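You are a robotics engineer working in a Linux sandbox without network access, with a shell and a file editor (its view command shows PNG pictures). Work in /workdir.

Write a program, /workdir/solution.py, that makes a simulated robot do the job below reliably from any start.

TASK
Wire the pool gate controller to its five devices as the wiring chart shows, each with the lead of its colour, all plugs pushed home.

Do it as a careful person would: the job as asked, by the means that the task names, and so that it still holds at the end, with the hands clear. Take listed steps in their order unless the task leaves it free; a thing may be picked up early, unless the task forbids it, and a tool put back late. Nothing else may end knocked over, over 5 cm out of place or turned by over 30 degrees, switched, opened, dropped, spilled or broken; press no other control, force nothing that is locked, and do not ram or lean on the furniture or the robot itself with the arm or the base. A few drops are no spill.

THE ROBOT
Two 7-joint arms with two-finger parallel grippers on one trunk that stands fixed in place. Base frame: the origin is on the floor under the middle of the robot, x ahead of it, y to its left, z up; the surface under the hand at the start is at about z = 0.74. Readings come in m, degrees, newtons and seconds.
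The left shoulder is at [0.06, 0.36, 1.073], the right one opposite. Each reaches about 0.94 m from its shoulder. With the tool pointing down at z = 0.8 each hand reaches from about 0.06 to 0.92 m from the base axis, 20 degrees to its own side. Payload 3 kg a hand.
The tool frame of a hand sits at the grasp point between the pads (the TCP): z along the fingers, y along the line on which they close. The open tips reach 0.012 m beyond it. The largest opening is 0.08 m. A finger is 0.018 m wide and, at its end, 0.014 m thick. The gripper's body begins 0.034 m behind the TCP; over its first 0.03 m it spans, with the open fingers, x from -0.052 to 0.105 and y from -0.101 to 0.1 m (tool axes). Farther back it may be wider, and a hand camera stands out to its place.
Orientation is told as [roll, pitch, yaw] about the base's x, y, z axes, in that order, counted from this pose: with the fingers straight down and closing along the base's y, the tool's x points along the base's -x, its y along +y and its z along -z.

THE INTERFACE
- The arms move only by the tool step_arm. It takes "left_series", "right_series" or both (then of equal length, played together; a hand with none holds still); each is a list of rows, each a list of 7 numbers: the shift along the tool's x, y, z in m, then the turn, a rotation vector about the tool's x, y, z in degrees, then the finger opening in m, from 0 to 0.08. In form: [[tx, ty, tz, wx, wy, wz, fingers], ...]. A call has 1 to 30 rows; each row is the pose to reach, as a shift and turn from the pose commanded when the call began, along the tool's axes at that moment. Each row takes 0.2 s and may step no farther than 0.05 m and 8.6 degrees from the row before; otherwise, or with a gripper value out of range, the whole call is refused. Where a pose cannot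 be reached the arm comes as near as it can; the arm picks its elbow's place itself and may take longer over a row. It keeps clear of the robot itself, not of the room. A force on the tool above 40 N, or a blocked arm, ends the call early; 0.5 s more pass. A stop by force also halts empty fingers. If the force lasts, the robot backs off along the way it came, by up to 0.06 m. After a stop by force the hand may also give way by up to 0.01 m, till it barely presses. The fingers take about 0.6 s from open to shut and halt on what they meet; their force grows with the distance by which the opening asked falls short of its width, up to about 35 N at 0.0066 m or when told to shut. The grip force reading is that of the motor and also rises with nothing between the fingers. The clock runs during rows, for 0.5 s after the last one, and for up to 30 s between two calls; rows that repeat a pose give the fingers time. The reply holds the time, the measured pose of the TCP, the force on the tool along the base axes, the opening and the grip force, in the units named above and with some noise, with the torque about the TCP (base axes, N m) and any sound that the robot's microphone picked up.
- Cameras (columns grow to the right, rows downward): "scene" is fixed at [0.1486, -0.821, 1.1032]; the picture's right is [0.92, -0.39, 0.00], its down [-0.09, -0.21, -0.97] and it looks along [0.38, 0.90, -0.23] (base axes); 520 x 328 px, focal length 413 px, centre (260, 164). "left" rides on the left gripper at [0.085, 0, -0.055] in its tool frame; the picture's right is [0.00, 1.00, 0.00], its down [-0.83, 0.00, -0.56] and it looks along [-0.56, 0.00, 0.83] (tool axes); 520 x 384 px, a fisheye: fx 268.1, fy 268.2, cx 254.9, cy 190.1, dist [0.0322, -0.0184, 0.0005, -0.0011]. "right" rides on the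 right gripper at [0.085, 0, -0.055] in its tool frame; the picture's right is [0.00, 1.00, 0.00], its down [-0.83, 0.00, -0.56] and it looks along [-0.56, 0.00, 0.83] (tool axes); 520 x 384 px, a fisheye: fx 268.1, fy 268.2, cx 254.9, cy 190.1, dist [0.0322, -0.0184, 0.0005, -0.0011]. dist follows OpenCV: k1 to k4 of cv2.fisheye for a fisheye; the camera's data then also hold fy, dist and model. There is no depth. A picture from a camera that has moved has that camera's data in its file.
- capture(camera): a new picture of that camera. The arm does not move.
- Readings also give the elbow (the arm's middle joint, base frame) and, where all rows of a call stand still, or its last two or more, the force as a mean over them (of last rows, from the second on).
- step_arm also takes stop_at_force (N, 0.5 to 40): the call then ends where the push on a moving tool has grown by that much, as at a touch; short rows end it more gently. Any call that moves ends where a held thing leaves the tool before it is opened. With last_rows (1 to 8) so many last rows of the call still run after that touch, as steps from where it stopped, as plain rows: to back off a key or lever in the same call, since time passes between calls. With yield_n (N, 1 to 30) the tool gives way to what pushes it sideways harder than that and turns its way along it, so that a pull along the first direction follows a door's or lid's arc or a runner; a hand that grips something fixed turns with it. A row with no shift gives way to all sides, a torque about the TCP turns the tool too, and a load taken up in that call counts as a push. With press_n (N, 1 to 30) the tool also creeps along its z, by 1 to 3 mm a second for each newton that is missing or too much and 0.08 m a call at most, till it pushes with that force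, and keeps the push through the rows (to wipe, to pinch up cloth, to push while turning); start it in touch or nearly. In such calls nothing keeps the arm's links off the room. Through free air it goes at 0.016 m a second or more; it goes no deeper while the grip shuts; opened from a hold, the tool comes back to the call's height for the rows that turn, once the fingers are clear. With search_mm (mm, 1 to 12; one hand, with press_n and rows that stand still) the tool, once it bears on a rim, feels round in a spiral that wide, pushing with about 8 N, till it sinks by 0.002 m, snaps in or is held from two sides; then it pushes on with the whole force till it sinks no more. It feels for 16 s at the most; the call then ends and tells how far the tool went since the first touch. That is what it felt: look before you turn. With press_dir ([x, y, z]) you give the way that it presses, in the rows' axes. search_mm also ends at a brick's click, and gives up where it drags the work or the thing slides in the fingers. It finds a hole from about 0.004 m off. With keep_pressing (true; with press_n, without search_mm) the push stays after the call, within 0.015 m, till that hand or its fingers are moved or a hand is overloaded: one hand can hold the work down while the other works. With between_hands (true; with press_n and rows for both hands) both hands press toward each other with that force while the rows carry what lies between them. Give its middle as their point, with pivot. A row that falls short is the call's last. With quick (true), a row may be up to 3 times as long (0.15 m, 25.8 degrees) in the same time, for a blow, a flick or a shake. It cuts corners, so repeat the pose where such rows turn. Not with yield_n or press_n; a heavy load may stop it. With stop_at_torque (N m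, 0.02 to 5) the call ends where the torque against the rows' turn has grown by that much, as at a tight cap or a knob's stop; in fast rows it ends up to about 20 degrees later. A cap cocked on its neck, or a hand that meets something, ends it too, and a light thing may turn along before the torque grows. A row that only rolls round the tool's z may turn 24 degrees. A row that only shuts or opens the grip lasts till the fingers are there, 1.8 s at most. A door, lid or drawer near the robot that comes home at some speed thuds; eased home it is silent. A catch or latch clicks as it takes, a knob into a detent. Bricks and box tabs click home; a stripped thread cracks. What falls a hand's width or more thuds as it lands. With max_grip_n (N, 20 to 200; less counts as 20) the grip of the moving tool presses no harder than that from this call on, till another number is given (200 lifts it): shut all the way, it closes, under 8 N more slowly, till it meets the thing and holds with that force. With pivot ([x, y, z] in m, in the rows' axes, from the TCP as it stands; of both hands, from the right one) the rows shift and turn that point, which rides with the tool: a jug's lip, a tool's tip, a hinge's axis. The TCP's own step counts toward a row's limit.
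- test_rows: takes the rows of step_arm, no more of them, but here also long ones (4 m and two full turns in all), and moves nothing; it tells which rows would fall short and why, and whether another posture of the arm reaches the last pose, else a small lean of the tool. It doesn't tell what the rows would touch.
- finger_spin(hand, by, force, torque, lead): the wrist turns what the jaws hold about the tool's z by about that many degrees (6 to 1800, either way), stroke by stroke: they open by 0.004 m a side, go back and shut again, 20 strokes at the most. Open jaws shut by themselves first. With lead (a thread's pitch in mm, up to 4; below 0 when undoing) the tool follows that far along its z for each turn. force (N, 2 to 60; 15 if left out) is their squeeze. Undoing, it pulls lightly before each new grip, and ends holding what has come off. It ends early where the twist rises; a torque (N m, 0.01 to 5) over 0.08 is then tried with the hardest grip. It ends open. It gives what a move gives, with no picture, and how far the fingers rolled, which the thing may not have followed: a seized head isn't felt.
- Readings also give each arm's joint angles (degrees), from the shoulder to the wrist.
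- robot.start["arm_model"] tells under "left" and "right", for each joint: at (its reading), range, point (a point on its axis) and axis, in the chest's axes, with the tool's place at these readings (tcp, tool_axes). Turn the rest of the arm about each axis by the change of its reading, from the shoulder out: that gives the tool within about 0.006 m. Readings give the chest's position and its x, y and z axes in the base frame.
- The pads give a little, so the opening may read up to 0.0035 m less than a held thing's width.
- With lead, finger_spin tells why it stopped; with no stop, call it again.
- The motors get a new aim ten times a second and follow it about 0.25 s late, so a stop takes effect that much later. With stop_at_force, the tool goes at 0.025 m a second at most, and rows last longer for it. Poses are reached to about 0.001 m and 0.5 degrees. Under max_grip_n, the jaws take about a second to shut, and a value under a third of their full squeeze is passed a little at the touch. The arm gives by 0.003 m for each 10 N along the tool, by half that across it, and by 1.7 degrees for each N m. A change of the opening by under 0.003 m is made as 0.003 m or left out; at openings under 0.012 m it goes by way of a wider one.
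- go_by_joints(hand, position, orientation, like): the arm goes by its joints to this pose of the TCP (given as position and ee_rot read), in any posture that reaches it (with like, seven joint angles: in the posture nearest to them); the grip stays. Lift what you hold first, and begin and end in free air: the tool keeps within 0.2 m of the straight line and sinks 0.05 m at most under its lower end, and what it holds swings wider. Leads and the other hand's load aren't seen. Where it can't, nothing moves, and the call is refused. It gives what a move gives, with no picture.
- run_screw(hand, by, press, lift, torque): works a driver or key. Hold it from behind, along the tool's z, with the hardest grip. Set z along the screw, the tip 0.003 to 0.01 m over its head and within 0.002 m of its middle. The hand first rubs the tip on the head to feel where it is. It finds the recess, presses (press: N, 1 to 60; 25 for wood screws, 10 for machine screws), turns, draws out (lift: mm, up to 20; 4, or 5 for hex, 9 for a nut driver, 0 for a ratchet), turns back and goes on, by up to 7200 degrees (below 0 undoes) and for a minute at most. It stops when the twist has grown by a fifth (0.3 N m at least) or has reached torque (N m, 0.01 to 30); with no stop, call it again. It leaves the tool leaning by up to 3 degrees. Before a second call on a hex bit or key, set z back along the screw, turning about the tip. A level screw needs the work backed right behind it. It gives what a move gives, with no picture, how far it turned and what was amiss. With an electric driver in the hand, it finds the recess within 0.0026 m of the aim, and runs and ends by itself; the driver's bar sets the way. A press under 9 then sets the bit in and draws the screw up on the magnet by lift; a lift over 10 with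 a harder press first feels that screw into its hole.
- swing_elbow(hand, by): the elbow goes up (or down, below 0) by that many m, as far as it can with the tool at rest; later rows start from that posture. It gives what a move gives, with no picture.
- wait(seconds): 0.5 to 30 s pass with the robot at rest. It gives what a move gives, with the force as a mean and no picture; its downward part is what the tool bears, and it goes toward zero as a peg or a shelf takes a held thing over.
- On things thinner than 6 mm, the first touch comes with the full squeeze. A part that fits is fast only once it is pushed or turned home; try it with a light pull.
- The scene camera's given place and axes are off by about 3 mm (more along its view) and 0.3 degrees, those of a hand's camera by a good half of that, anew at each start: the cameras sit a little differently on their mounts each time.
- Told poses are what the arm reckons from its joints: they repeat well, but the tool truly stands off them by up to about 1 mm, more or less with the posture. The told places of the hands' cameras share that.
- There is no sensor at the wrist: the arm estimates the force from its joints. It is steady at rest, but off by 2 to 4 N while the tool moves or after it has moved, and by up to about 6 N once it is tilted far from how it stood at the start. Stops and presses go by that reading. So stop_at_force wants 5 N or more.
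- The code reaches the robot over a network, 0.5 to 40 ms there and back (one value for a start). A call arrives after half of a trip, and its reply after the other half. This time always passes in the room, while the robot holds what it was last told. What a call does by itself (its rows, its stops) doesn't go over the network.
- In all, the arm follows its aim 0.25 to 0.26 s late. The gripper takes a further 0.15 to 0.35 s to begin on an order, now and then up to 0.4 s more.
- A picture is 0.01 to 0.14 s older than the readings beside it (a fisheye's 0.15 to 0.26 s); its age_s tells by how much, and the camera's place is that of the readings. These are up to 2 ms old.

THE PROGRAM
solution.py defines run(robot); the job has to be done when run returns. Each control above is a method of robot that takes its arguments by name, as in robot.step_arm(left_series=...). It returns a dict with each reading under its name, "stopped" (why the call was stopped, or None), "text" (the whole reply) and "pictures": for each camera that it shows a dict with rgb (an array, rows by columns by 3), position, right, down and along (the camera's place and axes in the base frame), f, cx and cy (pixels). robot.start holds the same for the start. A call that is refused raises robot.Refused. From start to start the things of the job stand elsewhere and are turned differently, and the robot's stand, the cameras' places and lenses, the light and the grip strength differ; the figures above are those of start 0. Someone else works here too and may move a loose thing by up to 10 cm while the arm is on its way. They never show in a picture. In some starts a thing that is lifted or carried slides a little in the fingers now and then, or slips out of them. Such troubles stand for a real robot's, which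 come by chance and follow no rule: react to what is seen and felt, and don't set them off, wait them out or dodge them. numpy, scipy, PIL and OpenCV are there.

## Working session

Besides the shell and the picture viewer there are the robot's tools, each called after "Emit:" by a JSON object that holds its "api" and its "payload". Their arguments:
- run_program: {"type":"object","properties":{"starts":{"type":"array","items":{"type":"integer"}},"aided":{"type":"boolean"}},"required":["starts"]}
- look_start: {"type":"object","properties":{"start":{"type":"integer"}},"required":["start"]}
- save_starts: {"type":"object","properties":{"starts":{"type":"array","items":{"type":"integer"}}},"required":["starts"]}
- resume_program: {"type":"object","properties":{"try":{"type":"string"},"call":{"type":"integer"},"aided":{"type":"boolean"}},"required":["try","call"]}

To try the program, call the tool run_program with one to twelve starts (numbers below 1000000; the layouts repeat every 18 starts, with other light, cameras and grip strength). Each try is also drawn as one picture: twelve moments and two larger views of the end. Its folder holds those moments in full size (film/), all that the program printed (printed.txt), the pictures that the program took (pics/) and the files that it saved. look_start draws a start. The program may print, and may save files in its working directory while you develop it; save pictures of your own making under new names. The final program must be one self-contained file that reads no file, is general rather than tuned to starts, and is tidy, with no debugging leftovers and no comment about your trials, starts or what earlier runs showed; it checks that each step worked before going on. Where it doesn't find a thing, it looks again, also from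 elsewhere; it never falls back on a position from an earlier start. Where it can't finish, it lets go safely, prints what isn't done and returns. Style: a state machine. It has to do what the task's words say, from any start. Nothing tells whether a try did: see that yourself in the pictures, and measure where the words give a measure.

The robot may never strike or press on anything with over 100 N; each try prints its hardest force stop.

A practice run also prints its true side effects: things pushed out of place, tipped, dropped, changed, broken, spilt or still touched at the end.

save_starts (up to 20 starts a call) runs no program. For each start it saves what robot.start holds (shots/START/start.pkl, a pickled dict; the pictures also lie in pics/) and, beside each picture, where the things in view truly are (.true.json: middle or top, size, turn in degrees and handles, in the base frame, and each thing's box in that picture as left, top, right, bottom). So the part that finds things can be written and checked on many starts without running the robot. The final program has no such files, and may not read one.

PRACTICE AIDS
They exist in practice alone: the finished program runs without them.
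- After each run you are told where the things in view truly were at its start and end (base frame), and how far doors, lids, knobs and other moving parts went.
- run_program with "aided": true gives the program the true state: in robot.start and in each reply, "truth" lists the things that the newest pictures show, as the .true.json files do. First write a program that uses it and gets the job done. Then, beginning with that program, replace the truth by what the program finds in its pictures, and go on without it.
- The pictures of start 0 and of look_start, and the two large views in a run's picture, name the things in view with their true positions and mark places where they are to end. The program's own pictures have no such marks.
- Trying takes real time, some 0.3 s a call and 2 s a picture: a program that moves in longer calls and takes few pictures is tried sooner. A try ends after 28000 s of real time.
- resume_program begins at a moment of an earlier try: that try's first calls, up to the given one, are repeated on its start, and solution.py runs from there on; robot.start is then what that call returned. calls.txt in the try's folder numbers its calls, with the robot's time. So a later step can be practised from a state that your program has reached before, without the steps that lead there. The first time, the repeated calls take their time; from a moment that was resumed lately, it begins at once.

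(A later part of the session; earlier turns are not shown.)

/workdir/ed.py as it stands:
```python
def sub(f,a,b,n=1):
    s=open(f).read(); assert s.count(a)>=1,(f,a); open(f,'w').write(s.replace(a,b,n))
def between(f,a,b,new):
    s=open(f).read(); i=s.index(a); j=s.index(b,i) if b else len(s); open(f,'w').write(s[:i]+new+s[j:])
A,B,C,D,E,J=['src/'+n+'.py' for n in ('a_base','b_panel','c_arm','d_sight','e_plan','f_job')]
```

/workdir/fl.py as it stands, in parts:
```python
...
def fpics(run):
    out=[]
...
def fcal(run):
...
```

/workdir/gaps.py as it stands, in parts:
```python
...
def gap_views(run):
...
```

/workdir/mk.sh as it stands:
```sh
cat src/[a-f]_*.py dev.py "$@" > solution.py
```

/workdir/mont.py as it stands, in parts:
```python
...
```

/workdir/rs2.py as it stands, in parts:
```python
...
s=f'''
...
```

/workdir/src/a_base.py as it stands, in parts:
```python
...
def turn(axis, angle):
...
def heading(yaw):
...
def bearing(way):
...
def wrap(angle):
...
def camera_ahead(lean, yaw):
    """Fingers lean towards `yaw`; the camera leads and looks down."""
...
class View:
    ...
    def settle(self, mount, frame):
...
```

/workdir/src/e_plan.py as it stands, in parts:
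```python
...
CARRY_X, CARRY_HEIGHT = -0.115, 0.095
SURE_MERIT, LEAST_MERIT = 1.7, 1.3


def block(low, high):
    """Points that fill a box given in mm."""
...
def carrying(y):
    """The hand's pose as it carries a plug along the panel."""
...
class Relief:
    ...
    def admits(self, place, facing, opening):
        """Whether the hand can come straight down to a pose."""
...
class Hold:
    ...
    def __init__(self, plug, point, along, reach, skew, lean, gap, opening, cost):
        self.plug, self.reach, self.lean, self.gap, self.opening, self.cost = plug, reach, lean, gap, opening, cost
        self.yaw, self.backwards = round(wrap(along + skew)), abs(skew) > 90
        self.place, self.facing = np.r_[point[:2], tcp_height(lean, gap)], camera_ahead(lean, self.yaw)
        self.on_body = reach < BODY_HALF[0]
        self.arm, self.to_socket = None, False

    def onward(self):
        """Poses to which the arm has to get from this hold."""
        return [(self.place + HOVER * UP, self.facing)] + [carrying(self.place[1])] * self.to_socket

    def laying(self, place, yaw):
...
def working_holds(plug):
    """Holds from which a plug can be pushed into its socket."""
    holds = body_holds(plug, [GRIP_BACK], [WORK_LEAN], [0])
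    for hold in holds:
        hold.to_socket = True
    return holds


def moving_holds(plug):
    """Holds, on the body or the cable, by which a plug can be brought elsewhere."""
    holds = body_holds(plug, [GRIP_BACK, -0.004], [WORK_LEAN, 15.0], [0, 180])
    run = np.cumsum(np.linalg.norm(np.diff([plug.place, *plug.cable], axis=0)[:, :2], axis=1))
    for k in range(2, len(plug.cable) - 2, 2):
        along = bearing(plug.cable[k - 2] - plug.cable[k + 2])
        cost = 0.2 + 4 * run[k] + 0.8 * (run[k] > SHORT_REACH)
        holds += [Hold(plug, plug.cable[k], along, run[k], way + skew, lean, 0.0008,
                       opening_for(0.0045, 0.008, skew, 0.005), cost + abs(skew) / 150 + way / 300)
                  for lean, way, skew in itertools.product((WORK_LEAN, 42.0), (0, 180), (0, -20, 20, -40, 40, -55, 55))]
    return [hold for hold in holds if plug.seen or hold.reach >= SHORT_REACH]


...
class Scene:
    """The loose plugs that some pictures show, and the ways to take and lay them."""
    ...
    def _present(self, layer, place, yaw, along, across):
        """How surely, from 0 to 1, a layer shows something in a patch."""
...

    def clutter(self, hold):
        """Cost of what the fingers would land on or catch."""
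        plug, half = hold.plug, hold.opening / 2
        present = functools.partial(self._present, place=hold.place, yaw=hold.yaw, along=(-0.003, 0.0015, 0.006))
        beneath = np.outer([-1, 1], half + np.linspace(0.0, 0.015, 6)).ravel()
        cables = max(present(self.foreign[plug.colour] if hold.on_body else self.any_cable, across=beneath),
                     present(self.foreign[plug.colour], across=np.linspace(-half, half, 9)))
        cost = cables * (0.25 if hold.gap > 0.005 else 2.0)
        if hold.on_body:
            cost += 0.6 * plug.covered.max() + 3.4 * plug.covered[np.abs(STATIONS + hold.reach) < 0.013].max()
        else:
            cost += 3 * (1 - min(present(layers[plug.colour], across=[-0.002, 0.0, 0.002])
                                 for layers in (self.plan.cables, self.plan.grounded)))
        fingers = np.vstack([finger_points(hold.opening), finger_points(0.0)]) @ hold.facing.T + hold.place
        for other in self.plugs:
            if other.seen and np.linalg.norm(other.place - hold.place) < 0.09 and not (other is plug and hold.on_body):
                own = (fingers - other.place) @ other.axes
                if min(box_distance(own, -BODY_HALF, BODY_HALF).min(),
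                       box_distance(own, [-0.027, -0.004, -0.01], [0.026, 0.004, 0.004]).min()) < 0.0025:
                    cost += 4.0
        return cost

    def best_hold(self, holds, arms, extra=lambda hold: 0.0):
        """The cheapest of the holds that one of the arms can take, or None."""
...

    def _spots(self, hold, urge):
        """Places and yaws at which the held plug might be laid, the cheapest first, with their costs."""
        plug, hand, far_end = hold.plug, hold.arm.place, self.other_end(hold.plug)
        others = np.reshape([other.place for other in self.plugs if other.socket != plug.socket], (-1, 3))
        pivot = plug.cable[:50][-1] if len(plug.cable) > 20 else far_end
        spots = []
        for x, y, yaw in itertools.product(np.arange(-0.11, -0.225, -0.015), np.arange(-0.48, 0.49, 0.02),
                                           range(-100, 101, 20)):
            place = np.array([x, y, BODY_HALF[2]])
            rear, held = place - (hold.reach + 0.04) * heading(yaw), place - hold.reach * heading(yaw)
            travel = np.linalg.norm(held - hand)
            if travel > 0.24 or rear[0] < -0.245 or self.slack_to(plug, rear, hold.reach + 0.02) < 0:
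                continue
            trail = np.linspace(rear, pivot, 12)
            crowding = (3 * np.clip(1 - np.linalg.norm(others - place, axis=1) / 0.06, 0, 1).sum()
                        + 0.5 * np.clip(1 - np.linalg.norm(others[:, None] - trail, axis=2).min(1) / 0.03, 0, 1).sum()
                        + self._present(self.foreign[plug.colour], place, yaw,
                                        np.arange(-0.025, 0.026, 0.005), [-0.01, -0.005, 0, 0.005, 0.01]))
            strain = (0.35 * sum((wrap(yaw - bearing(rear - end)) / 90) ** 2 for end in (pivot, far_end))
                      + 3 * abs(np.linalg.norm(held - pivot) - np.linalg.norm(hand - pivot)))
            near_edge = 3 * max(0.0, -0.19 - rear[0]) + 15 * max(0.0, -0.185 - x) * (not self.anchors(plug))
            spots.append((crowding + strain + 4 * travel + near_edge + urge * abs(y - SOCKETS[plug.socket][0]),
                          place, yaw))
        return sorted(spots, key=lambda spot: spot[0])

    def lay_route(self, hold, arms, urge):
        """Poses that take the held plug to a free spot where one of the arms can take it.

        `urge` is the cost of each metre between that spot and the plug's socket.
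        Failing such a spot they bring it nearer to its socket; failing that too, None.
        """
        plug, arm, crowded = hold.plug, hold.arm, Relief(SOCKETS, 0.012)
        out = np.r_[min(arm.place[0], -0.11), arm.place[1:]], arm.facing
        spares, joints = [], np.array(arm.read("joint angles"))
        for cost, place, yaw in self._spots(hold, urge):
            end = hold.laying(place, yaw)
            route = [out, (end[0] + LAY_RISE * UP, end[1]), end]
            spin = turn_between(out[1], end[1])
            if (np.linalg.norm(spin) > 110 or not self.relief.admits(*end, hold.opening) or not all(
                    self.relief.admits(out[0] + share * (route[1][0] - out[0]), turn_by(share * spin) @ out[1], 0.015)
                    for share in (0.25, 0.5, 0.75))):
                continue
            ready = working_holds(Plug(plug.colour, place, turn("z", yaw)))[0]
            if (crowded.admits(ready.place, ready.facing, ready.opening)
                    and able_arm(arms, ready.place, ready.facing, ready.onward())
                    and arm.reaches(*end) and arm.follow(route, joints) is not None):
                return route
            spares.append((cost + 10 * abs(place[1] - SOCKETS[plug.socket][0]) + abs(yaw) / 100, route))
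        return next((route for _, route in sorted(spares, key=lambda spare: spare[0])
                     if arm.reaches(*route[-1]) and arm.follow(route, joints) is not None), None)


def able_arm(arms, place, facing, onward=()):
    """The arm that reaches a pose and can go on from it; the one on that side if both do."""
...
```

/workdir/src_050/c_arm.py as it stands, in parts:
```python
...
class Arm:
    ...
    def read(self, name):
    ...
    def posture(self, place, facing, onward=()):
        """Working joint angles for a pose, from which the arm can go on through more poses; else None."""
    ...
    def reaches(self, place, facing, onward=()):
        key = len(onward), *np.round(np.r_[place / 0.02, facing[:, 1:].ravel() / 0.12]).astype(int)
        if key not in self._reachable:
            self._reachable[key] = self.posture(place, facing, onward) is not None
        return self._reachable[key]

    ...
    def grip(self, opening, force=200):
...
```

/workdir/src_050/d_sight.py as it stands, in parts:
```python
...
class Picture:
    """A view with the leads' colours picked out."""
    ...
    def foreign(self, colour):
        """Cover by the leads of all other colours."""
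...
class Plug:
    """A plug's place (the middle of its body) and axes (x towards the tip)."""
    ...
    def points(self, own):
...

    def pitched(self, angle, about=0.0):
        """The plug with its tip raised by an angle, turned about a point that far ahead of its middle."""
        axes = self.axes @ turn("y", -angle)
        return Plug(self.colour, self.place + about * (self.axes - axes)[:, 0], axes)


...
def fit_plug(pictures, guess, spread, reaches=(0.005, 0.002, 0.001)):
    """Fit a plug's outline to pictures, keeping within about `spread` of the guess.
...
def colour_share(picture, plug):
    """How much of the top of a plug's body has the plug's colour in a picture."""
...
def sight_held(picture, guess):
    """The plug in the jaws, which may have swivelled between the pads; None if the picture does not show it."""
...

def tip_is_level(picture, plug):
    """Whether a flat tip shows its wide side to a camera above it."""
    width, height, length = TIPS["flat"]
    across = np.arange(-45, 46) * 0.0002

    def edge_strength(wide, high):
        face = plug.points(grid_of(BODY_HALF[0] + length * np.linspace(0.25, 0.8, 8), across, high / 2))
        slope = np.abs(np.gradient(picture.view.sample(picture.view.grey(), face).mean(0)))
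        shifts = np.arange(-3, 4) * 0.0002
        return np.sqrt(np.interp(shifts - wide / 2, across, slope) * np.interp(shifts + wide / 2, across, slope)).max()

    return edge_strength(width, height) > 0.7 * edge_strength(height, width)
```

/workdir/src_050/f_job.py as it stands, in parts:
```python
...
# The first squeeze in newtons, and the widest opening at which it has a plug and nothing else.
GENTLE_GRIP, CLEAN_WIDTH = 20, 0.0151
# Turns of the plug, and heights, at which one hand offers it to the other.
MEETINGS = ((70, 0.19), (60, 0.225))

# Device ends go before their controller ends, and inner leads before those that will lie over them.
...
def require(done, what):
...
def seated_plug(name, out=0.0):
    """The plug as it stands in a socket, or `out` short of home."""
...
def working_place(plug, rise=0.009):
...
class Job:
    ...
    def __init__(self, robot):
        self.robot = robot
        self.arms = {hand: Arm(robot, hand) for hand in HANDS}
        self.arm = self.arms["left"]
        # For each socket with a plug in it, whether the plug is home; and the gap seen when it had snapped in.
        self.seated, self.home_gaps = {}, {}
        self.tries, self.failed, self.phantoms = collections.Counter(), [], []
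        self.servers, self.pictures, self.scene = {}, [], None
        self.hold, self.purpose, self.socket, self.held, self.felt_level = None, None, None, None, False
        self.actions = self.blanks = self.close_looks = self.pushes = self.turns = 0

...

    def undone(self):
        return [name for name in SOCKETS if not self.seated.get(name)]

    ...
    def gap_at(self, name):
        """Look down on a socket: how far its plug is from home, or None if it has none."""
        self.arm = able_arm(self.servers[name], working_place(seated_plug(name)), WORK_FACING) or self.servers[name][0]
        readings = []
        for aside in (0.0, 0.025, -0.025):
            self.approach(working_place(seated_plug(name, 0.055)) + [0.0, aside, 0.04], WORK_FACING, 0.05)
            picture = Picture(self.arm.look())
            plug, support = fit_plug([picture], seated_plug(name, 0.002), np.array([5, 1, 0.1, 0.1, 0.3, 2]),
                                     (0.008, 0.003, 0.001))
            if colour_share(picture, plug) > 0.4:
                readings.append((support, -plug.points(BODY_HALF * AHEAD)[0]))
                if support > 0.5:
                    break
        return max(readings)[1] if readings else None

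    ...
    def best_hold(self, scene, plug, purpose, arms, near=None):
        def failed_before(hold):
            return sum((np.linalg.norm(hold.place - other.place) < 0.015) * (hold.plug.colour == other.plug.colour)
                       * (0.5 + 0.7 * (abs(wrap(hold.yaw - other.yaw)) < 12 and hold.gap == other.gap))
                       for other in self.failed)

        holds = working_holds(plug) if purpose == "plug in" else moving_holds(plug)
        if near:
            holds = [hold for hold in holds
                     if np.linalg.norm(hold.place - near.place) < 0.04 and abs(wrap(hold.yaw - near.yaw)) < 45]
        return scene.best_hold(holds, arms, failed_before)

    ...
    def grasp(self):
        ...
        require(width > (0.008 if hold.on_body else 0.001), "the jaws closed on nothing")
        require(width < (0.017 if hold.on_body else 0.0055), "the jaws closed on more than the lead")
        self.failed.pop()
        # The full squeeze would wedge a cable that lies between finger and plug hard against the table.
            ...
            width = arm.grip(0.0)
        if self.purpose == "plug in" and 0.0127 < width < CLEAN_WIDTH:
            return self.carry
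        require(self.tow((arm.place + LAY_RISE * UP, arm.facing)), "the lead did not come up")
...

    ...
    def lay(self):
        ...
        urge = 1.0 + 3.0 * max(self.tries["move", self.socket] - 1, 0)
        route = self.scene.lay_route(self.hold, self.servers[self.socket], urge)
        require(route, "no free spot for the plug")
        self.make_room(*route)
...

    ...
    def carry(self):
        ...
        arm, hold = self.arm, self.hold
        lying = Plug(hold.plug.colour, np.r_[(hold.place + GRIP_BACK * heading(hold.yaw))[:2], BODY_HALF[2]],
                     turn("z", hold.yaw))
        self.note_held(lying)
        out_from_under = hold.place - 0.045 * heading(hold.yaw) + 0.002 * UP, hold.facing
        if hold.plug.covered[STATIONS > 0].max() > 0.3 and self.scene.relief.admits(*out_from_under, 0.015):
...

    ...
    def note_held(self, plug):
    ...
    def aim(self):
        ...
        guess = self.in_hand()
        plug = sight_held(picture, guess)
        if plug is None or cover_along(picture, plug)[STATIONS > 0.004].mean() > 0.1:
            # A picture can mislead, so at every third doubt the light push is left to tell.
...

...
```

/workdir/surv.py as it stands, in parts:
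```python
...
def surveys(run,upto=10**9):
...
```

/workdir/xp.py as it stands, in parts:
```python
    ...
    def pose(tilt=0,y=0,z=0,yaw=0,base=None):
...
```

```bash
cd /workdir && cat > x3.py <<'EOF'
from ed import *
sub(E,'''    def clutter(self, hold):
        """Cost of what the fingers would land on or catch."""
''','''    def catch(self, hold):
        """How surely, from 0 to 1, another lead lies between the fingers."""
        return self._present(self.foreign[hold.plug.colour], hold.place, hold.yaw, FINGER_TIP,
                             np.linspace(-hold.opening / 2, hold.opening / 2, 9))

    def clutter(self, hold):
        """Cost of what the fingers would land on or catch."""
''')
sub(E,"yaw=hold.yaw, along=(-0.003, 0.0015, 0.006))","yaw=hold.yaw, along=FINGER_TIP)")
sub(E,'''across=beneath),
                     present(self.foreign[plug.colour], across=np.linspace(-half, half, 9)))''','''across=beneath),
                     self.catch(hold))''')
sub(E,"SURE_MERIT, LEAST_MERIT = 1.7, 1.3\n","SURE_MERIT, LEAST_MERIT = 1.7, 1.3\n# Where a fingertip meets the table, ahead of the TCP.\nFINGER_TIP = (-0.003, 0.0015, 0.006)\n")
sub(E,"def _spots(self, hold, urge):","def _spots(self, hold, urge, earlier):")
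sub(E,'''            spots.append((crowding + strain + 4 * travel + near_edge + urge * abs(y - SOCKETS[plug.socket][0]),
                          place, yaw))
''','''            again = sum(np.linalg.norm(old.place - place) < 0.04 and abs(wrap(old.yaw - yaw)) < 30 for old in earlier)
            astray = urge * abs(y - SOCKETS[plug.socket][0]) + (urge - 1) * abs(yaw) / 600
            spots.append((crowding + strain + 4 * travel + near_edge + 0.4 * again + astray, place, yaw))
''')
sub(E,"def lay_route(self, hold, arms, urge):","def lay_route(self, hold, arms, urge, earlier):")
sub(E,'''        `urge` is the cost of each metre between that spot and the plug's socket.
''','''        `urge` is the cost of each metre between that spot and the plug's socket;
        `earlier` are the ways it has lain before, which did not serve.
''')
sub(E,"self._spots(hold, urge):","self._spots(hold, urge, earlier):")
sub(J,'''        route = self.scene.lay_route(self.hold, self.servers[self.socket], urge)
''','''        self.lain[self.socket].append(self.hold.plug)
        route = self.scene.lay_route(self.hold, self.servers[self.socket], urge, self.lain[self.socket])
''')
sub(J,'''        self.servers, self.pictures, self.scene = {}, [], None
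''','''        self.servers, self.pictures, self.scene, self.lain = {}, [], None, collections.defaultdict(list)
''')
sub(J,'''GENTLE_GRIP, CLEAN_WIDTH = 20, 0.0151
''','''GENTLE_GRIP, CLEAN_WIDTH = 20, 0.0151
# The openings between which the jaws have a plug by its edges, because its cable has rolled it half way over.
EDGE_WIDTHS = 0.017, 0.0213
''')
sub(J,'''        require(width < (0.017 if hold.on_body else 0.0055), "the jaws closed on more than the lead")
''','''        widest = 0.0055 if not hold.on_body else min(EDGE_WIDTHS) if self.scene.catch(hold) > 0.3 else max(EDGE_WIDTHS)
        require(width < widest, "the jaws closed on more than the lead")
''')
sub(J,'''        if self.purpose == "plug in" and 0.0127 < width < CLEAN_WIDTH:
''','''        any_roll_fits = CHART[hold.plug.colour][2] != "flat"
        if self.purpose == "plug in" and (0.0127 < width < CLEAN_WIDTH or self.by_edges() and any_roll_fits):
''')
sub(J,'''    def undone(self):
''','''    def by_edges(self):
        return self.arm.read("grip_width") > min(EDGE_WIDTHS)

    def undone(self):
''')
sub(J,'''        lying = Plug(hold.plug.colour, np.r_[(hold.place + GRIP_BACK * heading(hold.yaw))[:2], BODY_HALF[2]],
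                     turn("z", hold.yaw))
        self.note_held(lying)
''','''        height = np.hypot(*BODY_HALF[1:]) if self.by_edges() else BODY_HALF[2]
        middle = np.r_[(hold.place + GRIP_BACK * heading(hold.yaw))[:2], height]
        self.note_held(Plug(hold.plug.colour, middle, turn("z", hold.yaw)))
        if self.by_edges():
            self.tow((arm.place + 0.008 * UP, arm.facing))
            arm.grip(0.0)
''')
sub(J,'''        plug = sight_held(picture, guess)
''','''        plug = (sight_on_edge if self.by_edges() else sight_held)(picture, guess)
''')
sub(D,'''def tip_is_level(''','''def sight_on_edge(picture, guess):
    """The plug that the jaws have by its edges, told without its roll; None if the picture does not show it."""
    plug, _ = fit_plug([picture], guess.rolled(45), np.array([3, 0.5, 0.5, 0.1, 2, 0.5]))
    return plug.rolled(-45) if colour_share(picture, guess) > 0.4 else None


def tip_is_level(''')
sub(D,'''    def pitched(self''','''    def rolled(self, angle):
        return Plug(self.colour, self.place, self.axes @ turn("x", angle))

    def pitched(self''')
sub(J,'''            plug, support = fit_plug([picture], seated_plug(name, 0.002), np.array([5, 1, 0.1, 0.1, 0.3, 2]),
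                                     (0.008, 0.003, 0.001))
            if colour_share(picture, plug) > 0.4:
''','''            rolls = [0] if CHART[SOCKETS[name][1]][2] == "flat" else [0, 45]
            fits = [fit_plug([picture], seated_plug(name, 0.002).rolled(roll), np.array([5, 1, 0.1, 0.1, 0.3, 2]),
                             (0.008, 0.003, 0.001)) for roll in rolls]
            plug, support = max(fits, key=lambda fit: fit[1])
            if colour_share(picture, plug) > 0.4:
''')
EOF
python3 x3.py && sed -n 95,136p runs/050_start129/calls.txt | tr '\n' ';'; cat gaps.py; python3 - <<'EOF'
from fl import *
P=fpics('050_start129'); L=[l.split() for l in open('runs/050_start129/calls.txt')]
print([(c,p[1]) for c,p in zip([int(w[0]) for w in L if w[3]=='capture'],P)][:30])
EOF
```

```text
95 151.5 s go_by_joints;96 153.5 s go_by_joints;97 154.5 s wait;98 154.5 s capture;99 158.9 s go_by_joints;100 163.6 s step_arm;101 164.6 s wait;102 164.6 s capture;103 167.9 s step_arm;104 169.6 s step_arm;105 171.8 s step_arm;106 173.2 s step_arm;107 175.2 s step_arm;108 185.4 s step_arm;109 194.9 s step_arm;110 196.8 s step_arm;111 198.2 s step_arm;112 199.3 s step_arm;113 200.0 s go_by_joints;114 201.0 s wait;115 201.0 s capture;116 202.7 s step_arm;117 204.3 s go_by_joints;118 206.2 s go_by_joints;119 207.2 s wait;120 207.3 s capture;121 208.8 s go_by_joints;122 210.1 s go_by_joints;123 211.1 s wait;124 211.2 s capture;125 216.0 s go_by_joints;126 220.9 s step_arm;127 221.9 s wait;128 222.0 s capture;129 225.7 s step_arm;130 228.1 s go_by_joints;131 230.8 s go_by_joints;132 235.5 s step_arm;133 236.5 s wait;134 236.5 s capture;135 240.1 s step_arm;136 241.8 s step_arm;from aims import *
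def gap_views(run):
    fr,m=fcal(run); P=fpics(run); L=[l.split() for l in open(f'runs/{run}/calls.txt')]
    out=[]
    for c,p in zip([int(w[0]) for w in L if w[3]=='capture'],P):
        d=json.load(open(p[2])); pos=fr.from_base(d['position'])
        if not(0.16<pos[2]<0.22 and -0.06<pos[0]<-0.01): continue
        v=fview(p,0.05,m[p[1]],fr); t,f=tool_of(v,fr)
        name=min(SOCKETS,key=lambda n:abs(SOCKETS[n][0]-t[1]))
        if abs(t[2]-0.099)>0.003 or abs(SOCKETS[name][0]-t[1])>0.003 or abs(t[0]+0.0765)>0.003: continue
        v.call=c; out.append((v,name))
    return out
def gap(v,name):
    pic=Picture(v); plug,sup=fit_plug([pic],seated_plug(name,0.002),np.array([5,1,0.1,0.1,0.3,2]),(0.008,0.003,0.001))
    return (round(-plug.points(BODY_HALF*AHEAD)[0]*1000,1),round(sup,2)) if colour_share(pic,plug)>0.4 else None
if __name__=='__main__':
    R=collections.defaultdict(list)
    for v,n in gap_views(sys.argv[1]):
        g=gap(v,n); R[n].append(f"{v.call}:{g and g[0]}")
    for n in R: print(n,*R[n])
[(4, 'left'), (6, 'right'), (15, 'left'), (18, 'left'), (21, 'left'), (25, 'right'), (28, 'right'), (31, 'right'), (35, 'right'), (38, 'left'), (41, 'left'), (45, 'left'), (51, 'left'), (64, 'right'), (70, 'left'), (73, 'left'), (77, 'right'), (90, 'left'), (94, 'right'), (98, 'right'), (102, 'right'), (115, 'left'), (120, 'right'), (124, 'right'), (128, 'right'), (134, 'right'), (142, 'left'), (146, 'right'), (150, 'right'), (154, 'right')]
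```

```bash
cd /workdir && python3 rs2.py 050_start129 "exit button,gate strike,STRIKE,network box,NETWORK,EXIT,card reader,READER,power supply,POWER" "j.arm=j.arms['right']; j.arm.shift(0.06*UP)
def choose():
    if j.actions: return j.finish
    j.actions+=1; p=[p for p in j.scene.plugs if p.colour=='orange' and p.place[1]<-0.05][0]
    j.purpose='plug in'; j.socket=p.socket; j.hold=j.best_hold(j.scene,p,'plug in',j.servers[p.socket]); j.arm=j.hold.arm; return j.take
j.choose=choose"
```

```text
0.6364225260200131 28
```

Emit:
{"api": "resume_program", "payload": {"try": "050_start129", "call": 136}}

```text
start 129: the program crashed; ended at 254 s after 12 calls; force stops 0; side effects: none; picture: runs/055_start129/film.png
truly, at the start (base frame, m): blue gate lead middle [0.725, 0.032, 0.744]; blue plug middle [0.716, 0.318, 0.747], turned 3.0 degrees; blue plug middle [0.717, -0.252, 0.747], turned -173.0 degrees; red gate lead middle [0.665, -0.056, 0.744]; red plug middle [0.695, 0.228, 0.748], turned -5.0 degrees; red plug middle [0.636, -0.34, 0.747], turned 174.0 degrees; green gate lead middle [0.546, -0.088, 0.743]; green plug middle [0.518, 0.199, 0.747], turned 6.0 degrees; green plug middle [0.577, -0.374, 0.747], turned -174.0 degrees; orange gate lead middle [0.719, 0.104, 0.745]; orange plug middle [0.696, 0.387, 0.747], turned 3.0 degrees; orange plug middle [0.734, -0.18, 0.747], turned -179.0 degrees; yellow gate lead middle [0.679, 0.217, 0.743]; yellow plug middle [0.629, 0.5, 0.747], turned 10.0 degrees; yellow plug middle [0.743, -0.061, 0.75], turned -166.0 degrees
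truly, at the end (base frame, m): blue gate lead middle [0.692, 0.026, 0.744]; blue plug middle [0.716, 0.311, 0.747], turned -14.0 degrees; blue plug middle [0.717, -0.259, 0.747], turned -166.0 degrees; red gate lead middle [0.537, 0.079, 0.745]; red plug middle [0.585, 0.318, 0.747], turned -58.0 degrees; red plug middle [0.609, -0.191, 0.747], turned -163.0 degrees; green gate lead middle [0.546, -0.088, 0.743]; green plug middle [0.518, 0.199, 0.747], turned 6.0 degrees; green plug middle [0.577, -0.374, 0.747], turned -174.0 degrees; orange gate lead middle [0.676, -0.072, 0.744]; orange plug middle [0.685, 0.21, 0.748], turned -179.0 degrees; orange plug middle [0.628, -0.236, 0.751], turned -167.0 degrees; yellow gate lead middle [0.537, 0.343, 0.743]; yellow plug middle [0.66, 0.541, 0.747], turned -56.0 degrees; yellow plug middle [0.631, 0.118, 0.747], turned -143.0 degrees
Traceback (most recent call last):
  File "solution.py", line 1931, in run
    j.run(); print('actions',j.actions,'calls',SPY.n,'clock',SPY.last['clock'])
    ~~~~~^^
  File "solution.py", line 1880, in run
    try: state=s.step(state)
               ~~~~~~^^^^^^^
  File "solution.py", line 1884, in step
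    try: nxt=state()
             ~~~~~^^
  File "solution.py", line 1929, in choose
    j.purpose='plug in'; j.socket=p.socket; j.hold=j.best_hold(j.scene,p,'plug in',j.servers[p.socket]); j.arm=j.hold.arm; return j.take
                                                                                                               ^^^^^^^^^^
AttributeError: 'NoneType' object has no attribute 'arm'
```

```bash
cd /workdir && python3 rs2.py 050_start129 "exit button,gate strike,STRIKE,network box,NETWORK,EXIT,card reader,READER,power supply,POWER" "j.arm=j.arms['right']; j.arm.shift(0.06*UP)
def choose():
    if j.actions>2 or j.seated: return j.finish
    j.actions+=1; p=[p for p in j.scene.plugs if p.colour=='orange' and p.place[1]<-0.05][0]
    j.purpose='plug in'; j.socket=p.socket; j.hold=j.best_hold(j.scene,p,'plug in',j.servers[p.socket])
    if not j.hold: j.purpose='move'; j.hold=j.best_hold(j.scene,p,'move',j.arms.values())
    j.tries[j.purpose,j.socket]+=1; j.arm=j.hold.arm; return j.take
j.choose=choose"
```

```text
(no output)
```

Emit:
{"api": "resume_program", "payload": {"try": "050_start129", "call": 136}}

```text
start 129: the program ran to its end; ended at 405 s after 90 calls; force stops 0; side effects: none; picture: runs/056_start129/film.png
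truly, at the start (base frame, m): blue gate lead middle [0.725, 0.032, 0.744]; blue plug middle [0.716, 0.318, 0.747], turned 3.0 degrees; blue plug middle [0.717, -0.252, 0.747], turned -173.0 degrees; red gate lead middle [0.665, -0.056, 0.744]; red plug middle [0.695, 0.228, 0.748], turned -5.0 degrees; red plug middle [0.636, -0.34, 0.747], turned 174.0 degrees; green gate lead middle [0.546, -0.088, 0.743]; green plug middle [0.518, 0.199, 0.747], turned 6.0 degrees; green plug middle [0.577, -0.374, 0.747], turned -174.0 degrees; orange gate lead middle [0.719, 0.104, 0.745]; orange plug middle [0.696, 0.387, 0.747], turned 3.0 degrees; orange plug middle [0.734, -0.18, 0.747], turned -179.0 degrees; yellow gate lead middle [0.679, 0.217, 0.743]; yellow plug middle [0.629, 0.5, 0.747], turned 10.0 degrees; yellow plug middle [0.743, -0.061, 0.75], turned -166.0 degrees
truly, at the end (base frame, m): blue gate lead middle [0.692, 0.026, 0.744]; blue plug middle [0.716, 0.311, 0.747], turned -13.0 degrees; blue plug middle [0.717, -0.259, 0.747], turned -166.0 degrees; red gate lead middle [0.537, 0.079, 0.745]; red plug middle [0.585, 0.318, 0.747], turned -58.0 degrees; red plug middle [0.609, -0.192, 0.747], turned -163.0 degrees; green gate lead middle [0.546, -0.088, 0.743]; green plug middle [0.518, 0.199, 0.747], turned 6.0 degrees; green plug middle [0.577, -0.374, 0.747], turned -174.0 degrees; orange gate lead middle [0.678, -0.107, 0.744]; orange plug middle [0.679, 0.175, 0.747], turned -179.0 degrees; orange plug middle [0.644, -0.271, 0.751], turned -179.0 degrees; yellow gate lead middle [0.537, 0.343, 0.743]; yellow plug middle [0.66, 0.541, 0.747], turned -56.0 degrees; yellow plug middle [0.631, 0.118, 0.747], turned -143.0 degrees
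Not plugged in: green lead at exit button, green lead at EXIT, red lead at power supply, red lead at POWER, yellow lead at network box, yellow lead at NETWORK, orange lead at gate strike, orange lead at STRIKE, blue lead at card reader, blue lead at READER
actions 3 calls 90 clock 405.1
```

```bash
cd /workdir && cat runs/056_start129/story.txt
```

```text
12 #0 move r orange->gate strike at[-127, -286] y102 reach8 hy102 l35 g2 o28 c0.0 
20   took 284] y102 reach8 hy102 l35 g2 o28 c0.0 w 0.0204
22   laid [-169. -308.] 100
37 #1 move r orange->gate strike at[-170, -302] y105 reach8 hy105 l35 g6 o22 c0.3 
45   took 300] y102 reach8 hy102 l35 g6 o22 c0.4 w 0.0202
47   laid [-214. -308.] 100
62 #2 move r orange->gate strike at[-218, -301] y113 reach8 hy113 l35 g6 o28 c0.4 
71   took 300] y116 reach8 hy116 l35 g6 o28 c0.4 w 0.0139
73   laid [-111. -328.] 80
88 #3 move r orange->gate strike at[-218, -300] y116 reach8 hy116 l35 g6 o28 c0.4 
```

```bash
cd /workdir && cat > x3.py <<'EOF'
from ed import *
sub(E,'''            ready = working_holds(Plug(plug.colour, place, turn("z", yaw)))[0]
            if (crowded.admits(ready.place, ready.facing, ready.opening)
                    and able_arm(arms, ready.place, ready.facing, ready.onward())
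''','''            ready, sprung = (working_holds(Plug(plug.colour, place, turn("z", yaw + more * np.sign(yaw))))[0]
                             for more in (0, SPRING_BACK))
            if (crowded.admits(ready.place, ready.facing, ready.opening)
                    and all(able_arm(arms, each.place, each.facing, each.onward()) for each in (ready, sprung))
''')
sub(E,"# Where a fingertip meets","# How far the cable may turn a plug that has been let go.\nSPRING_BACK = 18\n# Where a fingertip meets")
EOF
python3 x3.py; sh mk.sh dev2.py xr.py
```

```text
(no output)
```

Emit:
{"api": "resume_program", "payload": {"try": "050_start129", "call": 136}}

```text
start 129: the program ran to its end; ended at 406 s after 90 calls; force stops 0; side effects: none; picture: runs/057_start129/film.png
truly, at the start (base frame, m): blue gate lead middle [0.725, 0.032, 0.744]; blue plug middle [0.716, 0.318, 0.747], turned 3.0 degrees; blue plug middle [0.717, -0.252, 0.747], turned -173.0 degrees; red gate lead middle [0.665, -0.056, 0.744]; red plug middle [0.695, 0.228, 0.748], turned -5.0 degrees; red plug middle [0.636, -0.34, 0.747], turned 174.0 degrees; green gate lead middle [0.546, -0.088, 0.743]; green plug middle [0.518, 0.199, 0.747], turned 6.0 degrees; green plug middle [0.577, -0.374, 0.747], turned -174.0 degrees; orange gate lead middle [0.719, 0.104, 0.745]; orange plug middle [0.696, 0.387, 0.747], turned 3.0 degrees; orange plug middle [0.734, -0.18, 0.747], turned -179.0 degrees; yellow gate lead middle [0.679, 0.217, 0.743]; yellow plug middle [0.629, 0.5, 0.747], turned 10.0 degrees; yellow plug middle [0.743, -0.061, 0.75], turned -166.0 degrees
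truly, at the end (base frame, m): blue gate lead middle [0.691, 0.026, 0.744]; blue plug middle [0.716, 0.31, 0.747], turned -12.0 degrees; blue plug middle [0.717, -0.259, 0.747], turned -166.0 degrees; red gate lead middle [0.537, 0.079, 0.745]; red plug middle [0.585, 0.318, 0.747], turned -58.0 degrees; red plug middle [0.609, -0.191, 0.747], turned -163.0 degrees; green gate lead middle [0.546, -0.088, 0.743]; green plug middle [0.518, 0.199, 0.747], turned 6.0 degrees; green plug middle [0.577, -0.374, 0.747], turned -174.0 degrees; orange gate lead middle [0.679, -0.109, 0.744]; orange plug middle [0.677, 0.172, 0.748], turned -179.0 degrees; orange plug middle [0.645, -0.272, 0.751], turned -175.0 degrees; yellow gate lead middle [0.537, 0.343, 0.743]; yellow plug middle [0.66, 0.541, 0.747], turned -56.0 degrees; yellow plug middle [0.631, 0.118, 0.747], turned -143.0 degrees
Not plugged in: green lead at exit button, green lead at EXIT, red lead at power supply, red lead at POWER, yellow lead at network box, yellow lead at NETWORK, orange lead at gate strike, orange lead at STRIKE, blue lead at card reader, blue lead at READER
actions 3 calls 90 clock 405.7
```

```bash
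cd /workdir && cat runs/057_start129/story.txt; ls runs/057_start129/pics | tr '\n' ' '
```

```text
12 #0 move r orange->gate strike at[-126, -286] y102 reach8 hy102 l35 g2 o28 c0.0 
20   took 284] y102 reach8 hy102 l35 g2 o28 c0.0 w 0.0204
22   laid [-169. -308.] 100
37 #1 move r orange->gate strike at[-169, -302] y104 reach8 hy104 l35 g6 o22 c0.3 
45   took 300] y103 reach8 hy103 l35 g6 o22 c0.4 w 0.0202
47   laid [-214. -308.] 100
62 #2 move r orange->gate strike at[-217, -301] y106 reach8 hy106 l35 g6 o28 c0.4 
71   took 301] y107 reach8 hy107 l35 g6 o28 c0.4 w 0.0146
73   laid [-111. -328.] 80
88 #3 move r orange->gate strike at[-218, -301] y107 reach8 hy107 l35 g6 o28 c0.4 
172_left.json 172_left.png 176_right.json 176_right.png 181_right.json 181_right.png 185_right.json 185_right.png 199_left.json 199_left.png 204_right.json 204_right.png 209_right.json 209_right.png 213_right.json 213_right.png 227_left.json 227_left.png 232_right.json 232_right.png 236_right.json 236_right.png 241_right.json 241_right.png 255_left.json 255_left.png 260_right.json 260_right.png 264_right.json 264_right.png 
```

```bash
cd /workdir && cat > ch129.py <<'EOF'
from surv import *
import time
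run='050_start129'; fr,m=fcal(run)
class R(FakeRobot): Refused=RuntimeError
j=Job(R(11))
for h,a in j.arms.items(): a.settle(m[h],fr)
for name in SOCKETS: j.servers[name]=[arm for arm in j.arms.values() if all(arm.reaches(working_place(seated_plug(name, out)), WORK_FACING) for out in (-0.01, 0.06))]
print({n:[a.hand for a in s] for n,s in j.servers.items()}, fr.origin, fr.yaw)
for y in (-0.3,-0.2,-0.1,0.0):
  for x in (-0.12,-0.17,-0.21):
    print(x,y,[yaw for yaw in range(-120,121,10) for h in [working_holds(Plug('orange',[x,y,0.0075],turn('z',yaw)))[0]] if able_arm([j.arms['right']],h.place,h.facing,h.onward())])
g=[g for g in surveys(run,130)][-1]
j.scene=Scene([Picture(v) for v in g],{},[])
p=[p for p in j.scene.plugs if p.colour=='orange' and p.place[1]<-0.05][0]
h=j.best_hold(j.scene,p,'move',j.arms.values()); a=h.arm; print(p.place,p.yaw,h.yaw,h.reach)
a.place,a.facing=h.place+LAY_RISE*UP,h.facing; a.reply=dict(a.reply); a.reply[a.hand+'_joint angles']=a.posture(h.place,h.facing,h.onward()).tolist()
for c,pl,yaw in j.scene._spots(h,1.0,[p])[:12]: print(round(c,2),(pl*1000).round(),yaw)
r=j.scene.lay_route(h,j.servers[p.socket],1.0,[p]); print('   ->',r and ((r[-1][0]*1000).round(),round(bearing(r[-1][1][:,2]))))
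print([ (k.hand, k.reaches(h.place,h.facing,working_holds(p)[0].onward())) for k in j.arms.values()])
print([(j.scene.relief.admits(w.place,w.facing,w.opening)) for w in working_holds(p)])
EOF
cat ld.py | head; time python3 ch129.py
```

```text
import pickle,glob,json,sys,time,os
from mont import mont
for _f in sorted(glob.glob('/workdir/src/*.py')): exec(compile(open(_f).read(),_f,'exec'))
def load(f):
    d=pickle.load(open(f,'rb')); v=View(d['pic'],d['hand'],d['read'][d['hand']+'_grip_width'],*d.get('cal',(np.zeros(6),None))[:1],Frame(*d['cal'][1]) if 'cal' in d else Frame()); v.d=d; v.name=os.path.basename(f)[:-4]; return v
def views(run): return [load(f) for f in sorted(glob.glob(run+'/[0-9]*.pkl'))]
SURV=['runs/013_start0']+sorted(glob.glob('runs/014_*'),key=lambda s:int(s.split('start')[1]))
def bgr(im): return np.clip(im,0,255).astype(np.uint8)[...,::-1].copy() if im.ndim==3 else cv2.cvtColor(np.clip(im,0,255).astype(np.uint8),cv2.COLOR_GRAY2BGR)
def label(im,t): cv2.putText(im,str(t),(3,14),0,0.5,(0,0,255),1); return im
COL=dict(green=(0,160,0),red=(0,0,255),yellow=(0,220,230),orange=(0,130,255),blue=(255,60,0))
{'exit button': ['left', 'right'], 'EXIT': ['left', 'right'], 'power supply': ['left'], 'POWER': ['left', 'right'], 'network box': ['right'], 'NETWORK': ['left', 'right'], 'gate strike': ['right'], 'STRIKE': ['left', 'right'], 'card reader': ['left'], 'READER': ['left', 'right']} [0.75547436 0.05073561 0.73961784] 0.07579815344999143
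-0.12 -0.3 [-120, -110, -100, -90, -80, -70, -60, -50, -40, -30, -20, -10, 0, 10, 20, 30, 40, 50, 60]
-0.17 -0.3 [-120, -110, -100, -90, -80, -70, -60, -50, -40, -30, -20, -10, 0, 10, 20, 30, 40, 50, 60]
-0.21 -0.3 [-120, -110, -100, -90, -80, -70, -60, -50, -40, -30, -20, -10, 0, 10, 20, 30, 40, 50, 60]
-0.12 -0.2 [-120, -110, -100, -90, -80, -70, -60, -50, -40, -30, -20, -10, 0, 10, 20, 30, 40, 50, 60]
-0.17 -0.2 [-120, -110, -100, -90, -80, -70, -60, -50, -40, -30, -20, -10, 0, 10, 20, 30, 40, 50, 60, 70]
-0.21 -0.2 [-120, -110, -100, -90, -80, -70, -60, -50, -40, -30, -20, -10, 0, 10, 20, 30, 40, 50, 60, 70]
-0.12 -0.1 [-120, -110, -100, -90, -80, -70, -60, -50, -40, -30, -20, -10, 0, 10, 20, 30, 40, 50, 60, 70]
-0.17 -0.1 [-120, -110, -100, -90, -80, -70, -60, -50, -40, -30, -20, -10, 0, 10, 20, 30, 40, 50, 60, 70]
-0.21 -0.1 [-120, -110, -100, -90, -80, -70, -60, -50, -40, -30, -20, -10, 0, 10, 20, 30, 40, 50, 60, 70, 80]
-0.12 0.0 [-90, -80, -70, -60, -50, -40, -30, -20, -10, 0, 10, 20, 30, 40, 50, 60, 70]
-0.17 0.0 [-110, -100, -90, -80, -70, -60, -50, -40, -30, -20, -10, 0, 10, 20, 30, 40, 50, 60, 70, 80]
-0.21 0.0 [-120, -110, -100, -90, -80, -70, -60, -50, -40, -30, -20, -10, 0, 10, 20, 30, 40, 50, 60, 70, 80]
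[-0.12657132 -0.28584631  0.00849073] 102.27317632712577 102 0.008
0.21 [-125. -300.    8.] -100
0.23 [-110. -300.    8.] -100
0.25 [-125. -320.    8.] -100
0.26 [-110. -320.    8.] -100
0.28 [-110. -300.    8.] -80
0.29 [-110. -320.    8.] -80
0.37 [-125. -340.    8.] -100
0.38 [-110. -340.    8.] -100
0.39 [-140. -320.    8.] -100
0.4 [-110. -340.    8.] -80
0.43 [-140. -340.    8.] -100
0.44 [-125. -320.    8.] -80
   -> (array([-169., -308.,   16.]), 100)
[('left', False), ('right', False)]
[np.True_, np.True_, np.True_, np.True_, np.True_, np.True_, np.True_, np.True_, np.False_, np.False_, np.False_, np.False_, np.True_, np.True_, np.True_, np.True_, np.False_, np.False_, np.False_, np.False_]
real	0m24.171s
user	0m24.206s
sys	0m0.124s
```

```bash
cd /workdir && cat > x3.py <<'EOF'
from ed import *
sub(E,'''        self.arm, self.to_socket = None, False
''','''        self.arm, self.later = None, []
''')
sub(E,'''        return [(self.place + HOVER * UP, self.facing)] + [carrying(self.place[1])] * self.to_socket
''','''        return [(self.place + HOVER * UP, self.facing), *self.later]
''')
sub(E,'''        hold.to_socket = True
''','''        hold.later = [carrying(hold.place[1])]
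''')
sub(E,'''def moving_holds(plug):
    """Holds, on the body or the cable, by which a plug can be brought elsewhere."""
''','''def moving_holds(plug, turning):
    """Holds, on the body or the cable, by which a plug can be brought elsewhere, `turning` it towards the panel."""
''')
sub(E,'''    return [hold for hold in holds if plug.seen or hold.reach >= SHORT_REACH]
''','''    spin = np.clip(np.clip(plug.yaw, -40, 40) - plug.yaw, -70, 70)
    for hold in holds:
        if turning and spin and hold.reach < SHORT_REACH:
            over = np.array([min(hold.place[0], CARRY_X), hold.place[1], hold.place[2] + LAY_RISE])
            hold.later = [(over, camera_ahead(hold.lean, round(hold.yaw + spin)))]
    return [hold for hold in holds if plug.seen or hold.reach >= SHORT_REACH]
''')
sub(J,'''else moving_holds(plug)
''','''else moving_holds(plug, bool(self.lain[plug.socket]))
''')
sub(C,'''        key = len(onward), *np.round(np.r_[place / 0.02, facing[:, 1:].ravel() / 0.12]).astype(int)
''','''        last = [facing, *(pose[1] for pose in onward)][-1]
        key = len(onward), *np.round(np.r_[place / 0.02, facing[:, 1:].ravel() / 0.12, last[:, 1] / 0.3]).astype(int)
''')
EOF
python3 x3.py; grep -n "to_socket" src/*.py dev*.py; cat > ch129.py <<'EOF'
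from surv import *
import time
run,col,upto=sys.argv[1],sys.argv[2],int(sys.argv[3]); fr,m=fcal(run)
class R(FakeRobot): Refused=RuntimeError
j=Job(R(11))
for h,a in j.arms.items(): a.settle(m[h],fr)
for name in SOCKETS: j.servers[name]=[arm for arm in j.arms.values() if all(arm.reaches(working_place(seated_plug(name, out)), WORK_FACING) for out in (-0.01, 0.06))]
g=[g for g in surveys(run,upto)][-1]; seated=eval(sys.argv[4])
j.scene=Scene([Picture(v) for v in g],seated,[])
p=sorted([p for p in j.scene.plugs if p.colour==col],key=lambda p:p.place[1])[0]; print(p.socket,p.place,p.yaw)
for lain in ([],[p]):
    j.lain[p.socket]=lain; t=time.time()
    h=j.best_hold(j.scene,p,'move',j.arms.values()); a=h.arm; print(a.hand,h.yaw,h.reach,h.lean,h.cost,time.time()-t)
    a.place,a.facing=h.place+LAY_RISE*UP,h.facing; a.reply=dict(a.reply); a.reply[a.hand+'_joint angles']=a.posture(h.place,h.facing,h.onward()).tolist()
    r=j.scene.lay_route(h,j.servers[p.socket],1.0+3*len(lain),[p]); print('   ->',r and ((r[-1][0]*1000).round(),round(bearing(r[-1][1][:,2]))),time.time()-t)
EOF
python3 ch129.py 050_start129 orange 130 "{}" > o1.txt 2>&1 & python3 ch129.py 050_start123 red 1500 "{n:1 for n in SOCKETS if n!='POWER'}" > o2.txt 2>&1; wait; cat o1.txt o2.txt
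```

```text
gate strike [-0.12657132 -0.28584631  0.00849073] 102.27317632712577
right 102 0.008 35.0 0.045 0.03680849075317383
   -> (array([-169., -308.,   16.]), 100) 19.962761163711548
right -78 0.008 35.0 0.495 0.7206315994262695
   -> (array([-178., -300.,   16.]), 180) 0.9191591739654541
POWER [-0.20184766  0.03844597  0.00807682] -102.40081438001357
left -102 -0.004 35.0 0.31499999999999995 0.03793597221374512
   -> (array([-201.,   36.,   16.]), -100) 15.61067509651184
right -102 -0.004 15.0 0.5149999999999999 0.2578465938568115
   -> (array([-197.,   37.,   15.]), -40) 0.4424154758453369
```

```bash
cd /workdir && cat > gaps2.py <<'EOF'
from gaps import *
for run in sys.argv[1:]:
  for v,n in gap_views(run)[:24]:
    if CHART[SOCKETS[n][1]][2]=='flat': continue
    pic=Picture(v); o=[]
    for roll in (0,45):
        plug,sup=fit_plug([pic],seated_plug(n,0.002).rolled(roll),np.array([5,1,0.1,0.1,0.3,2]),(0.008,0.003,0.001))
        o.append((round(-plug.points(BODY_HALF*AHEAD)[0]*1000,1),round(float(sup),2),round(float(colour_share(pic,plug)),2)))
    print(run[-3:],v.call,n,*[tuple(map(float,x)) for x in o],'*' if o[1][1]>o[0][1] else '',flush=True)
EOF
(python3 gaps2.py 050_start129 050_start130 050_start122 050_start126 050_start127 050_start135 > o3.txt 2>&1 &) ; python3 rs2.py 050_start129 "exit button,gate strike,STRIKE,network box,NETWORK,EXIT,card reader,READER,power supply,POWER" "j.arm=j.arms['right']; j.arm.shift(0.06*UP)
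def choose():
    if j.actions>2 or j.seated: return j.finish
    j.actions+=1; p=[p for p in j.scene.plugs if p.colour=='orange' and p.place[1]<-0.05][0]
    j.lain[p.socket]=j.lain[p.socket] or [p]
    j.purpose='plug in'; j.socket=p.socket; j.hold=j.best_hold(j.scene,p,'plug in',j.servers[p.socket])
    if not j.hold: j.purpose='move'; j.hold=j.best_hold(j.scene,p,'move',j.arms.values())
    j.tries[j.purpose,j.socket]+=1; j.arm=j.hold.arm; return j.take
j.choose=choose"
```

```text
(no output)
```

Emit:
{"api": "resume_program", "payload": {"try": "050_start129", "call": 136}}

```text
start 129: the program ran to its end; ended at 337 s after 61 calls; force stops 0; side effects: none; picture: runs/058_start129/film.png
truly, at the start (base frame, m): blue gate lead middle [0.725, 0.032, 0.744]; blue plug middle [0.716, 0.318, 0.747], turned 3.0 degrees; blue plug middle [0.717, -0.252, 0.747], turned -173.0 degrees; red gate lead middle [0.665, -0.056, 0.744]; red plug middle [0.695, 0.228, 0.748], turned -5.0 degrees; red plug middle [0.636, -0.34, 0.747], turned 174.0 degrees; green gate lead middle [0.546, -0.088, 0.743]; green plug middle [0.518, 0.199, 0.747], turned 6.0 degrees; green plug middle [0.577, -0.374, 0.747], turned -174.0 degrees; orange gate lead middle [0.719, 0.104, 0.745]; orange plug middle [0.696, 0.387, 0.747], turned 3.0 degrees; orange plug middle [0.734, -0.18, 0.747], turned -179.0 degrees; yellow gate lead middle [0.679, 0.217, 0.743]; yellow plug middle [0.629, 0.5, 0.747], turned 10.0 degrees; yellow plug middle [0.743, -0.061, 0.75], turned -166.0 degrees
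truly, at the end (base frame, m): blue gate lead middle [0.691, 0.026, 0.744]; blue plug middle [0.716, 0.311, 0.747], turned -13.0 degrees; blue plug middle [0.717, -0.259, 0.747], turned -166.0 degrees; red gate lead middle [0.537, 0.079, 0.745]; red plug middle [0.585, 0.318, 0.747], turned -58.0 degrees; red plug middle [0.609, -0.192, 0.747], turned -164.0 degrees; green gate lead middle [0.546, -0.088, 0.743]; green plug middle [0.518, 0.199, 0.747], turned 6.0 degrees; green plug middle [0.577, -0.374, 0.747], turned -174.0 degrees; orange gate lead middle [0.645, -0.077, 0.744]; orange plug middle [0.684, 0.198, 0.748], turned -180.0 degrees; orange plug middle [0.572, -0.214, 0.751], turned 152.0 degrees; yellow gate lead middle [0.537, 0.343, 0.743]; yellow plug middle [0.66, 0.541, 0.747], turned -56.0 degrees; yellow plug middle [0.631, 0.118, 0.747], turned -143.0 degrees
grasp: the jaws closed on more than the lead
Not plugged in: green lead at exit button, green lead at EXIT, red lead at power supply, red lead at POWER, yellow lead at network box, yellow lead at NETWORK, orange lead at gate strike, orange lead at STRIKE, blue lead at card reader, blue lead at READER
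actions 3 calls 61 clock 337.0
```

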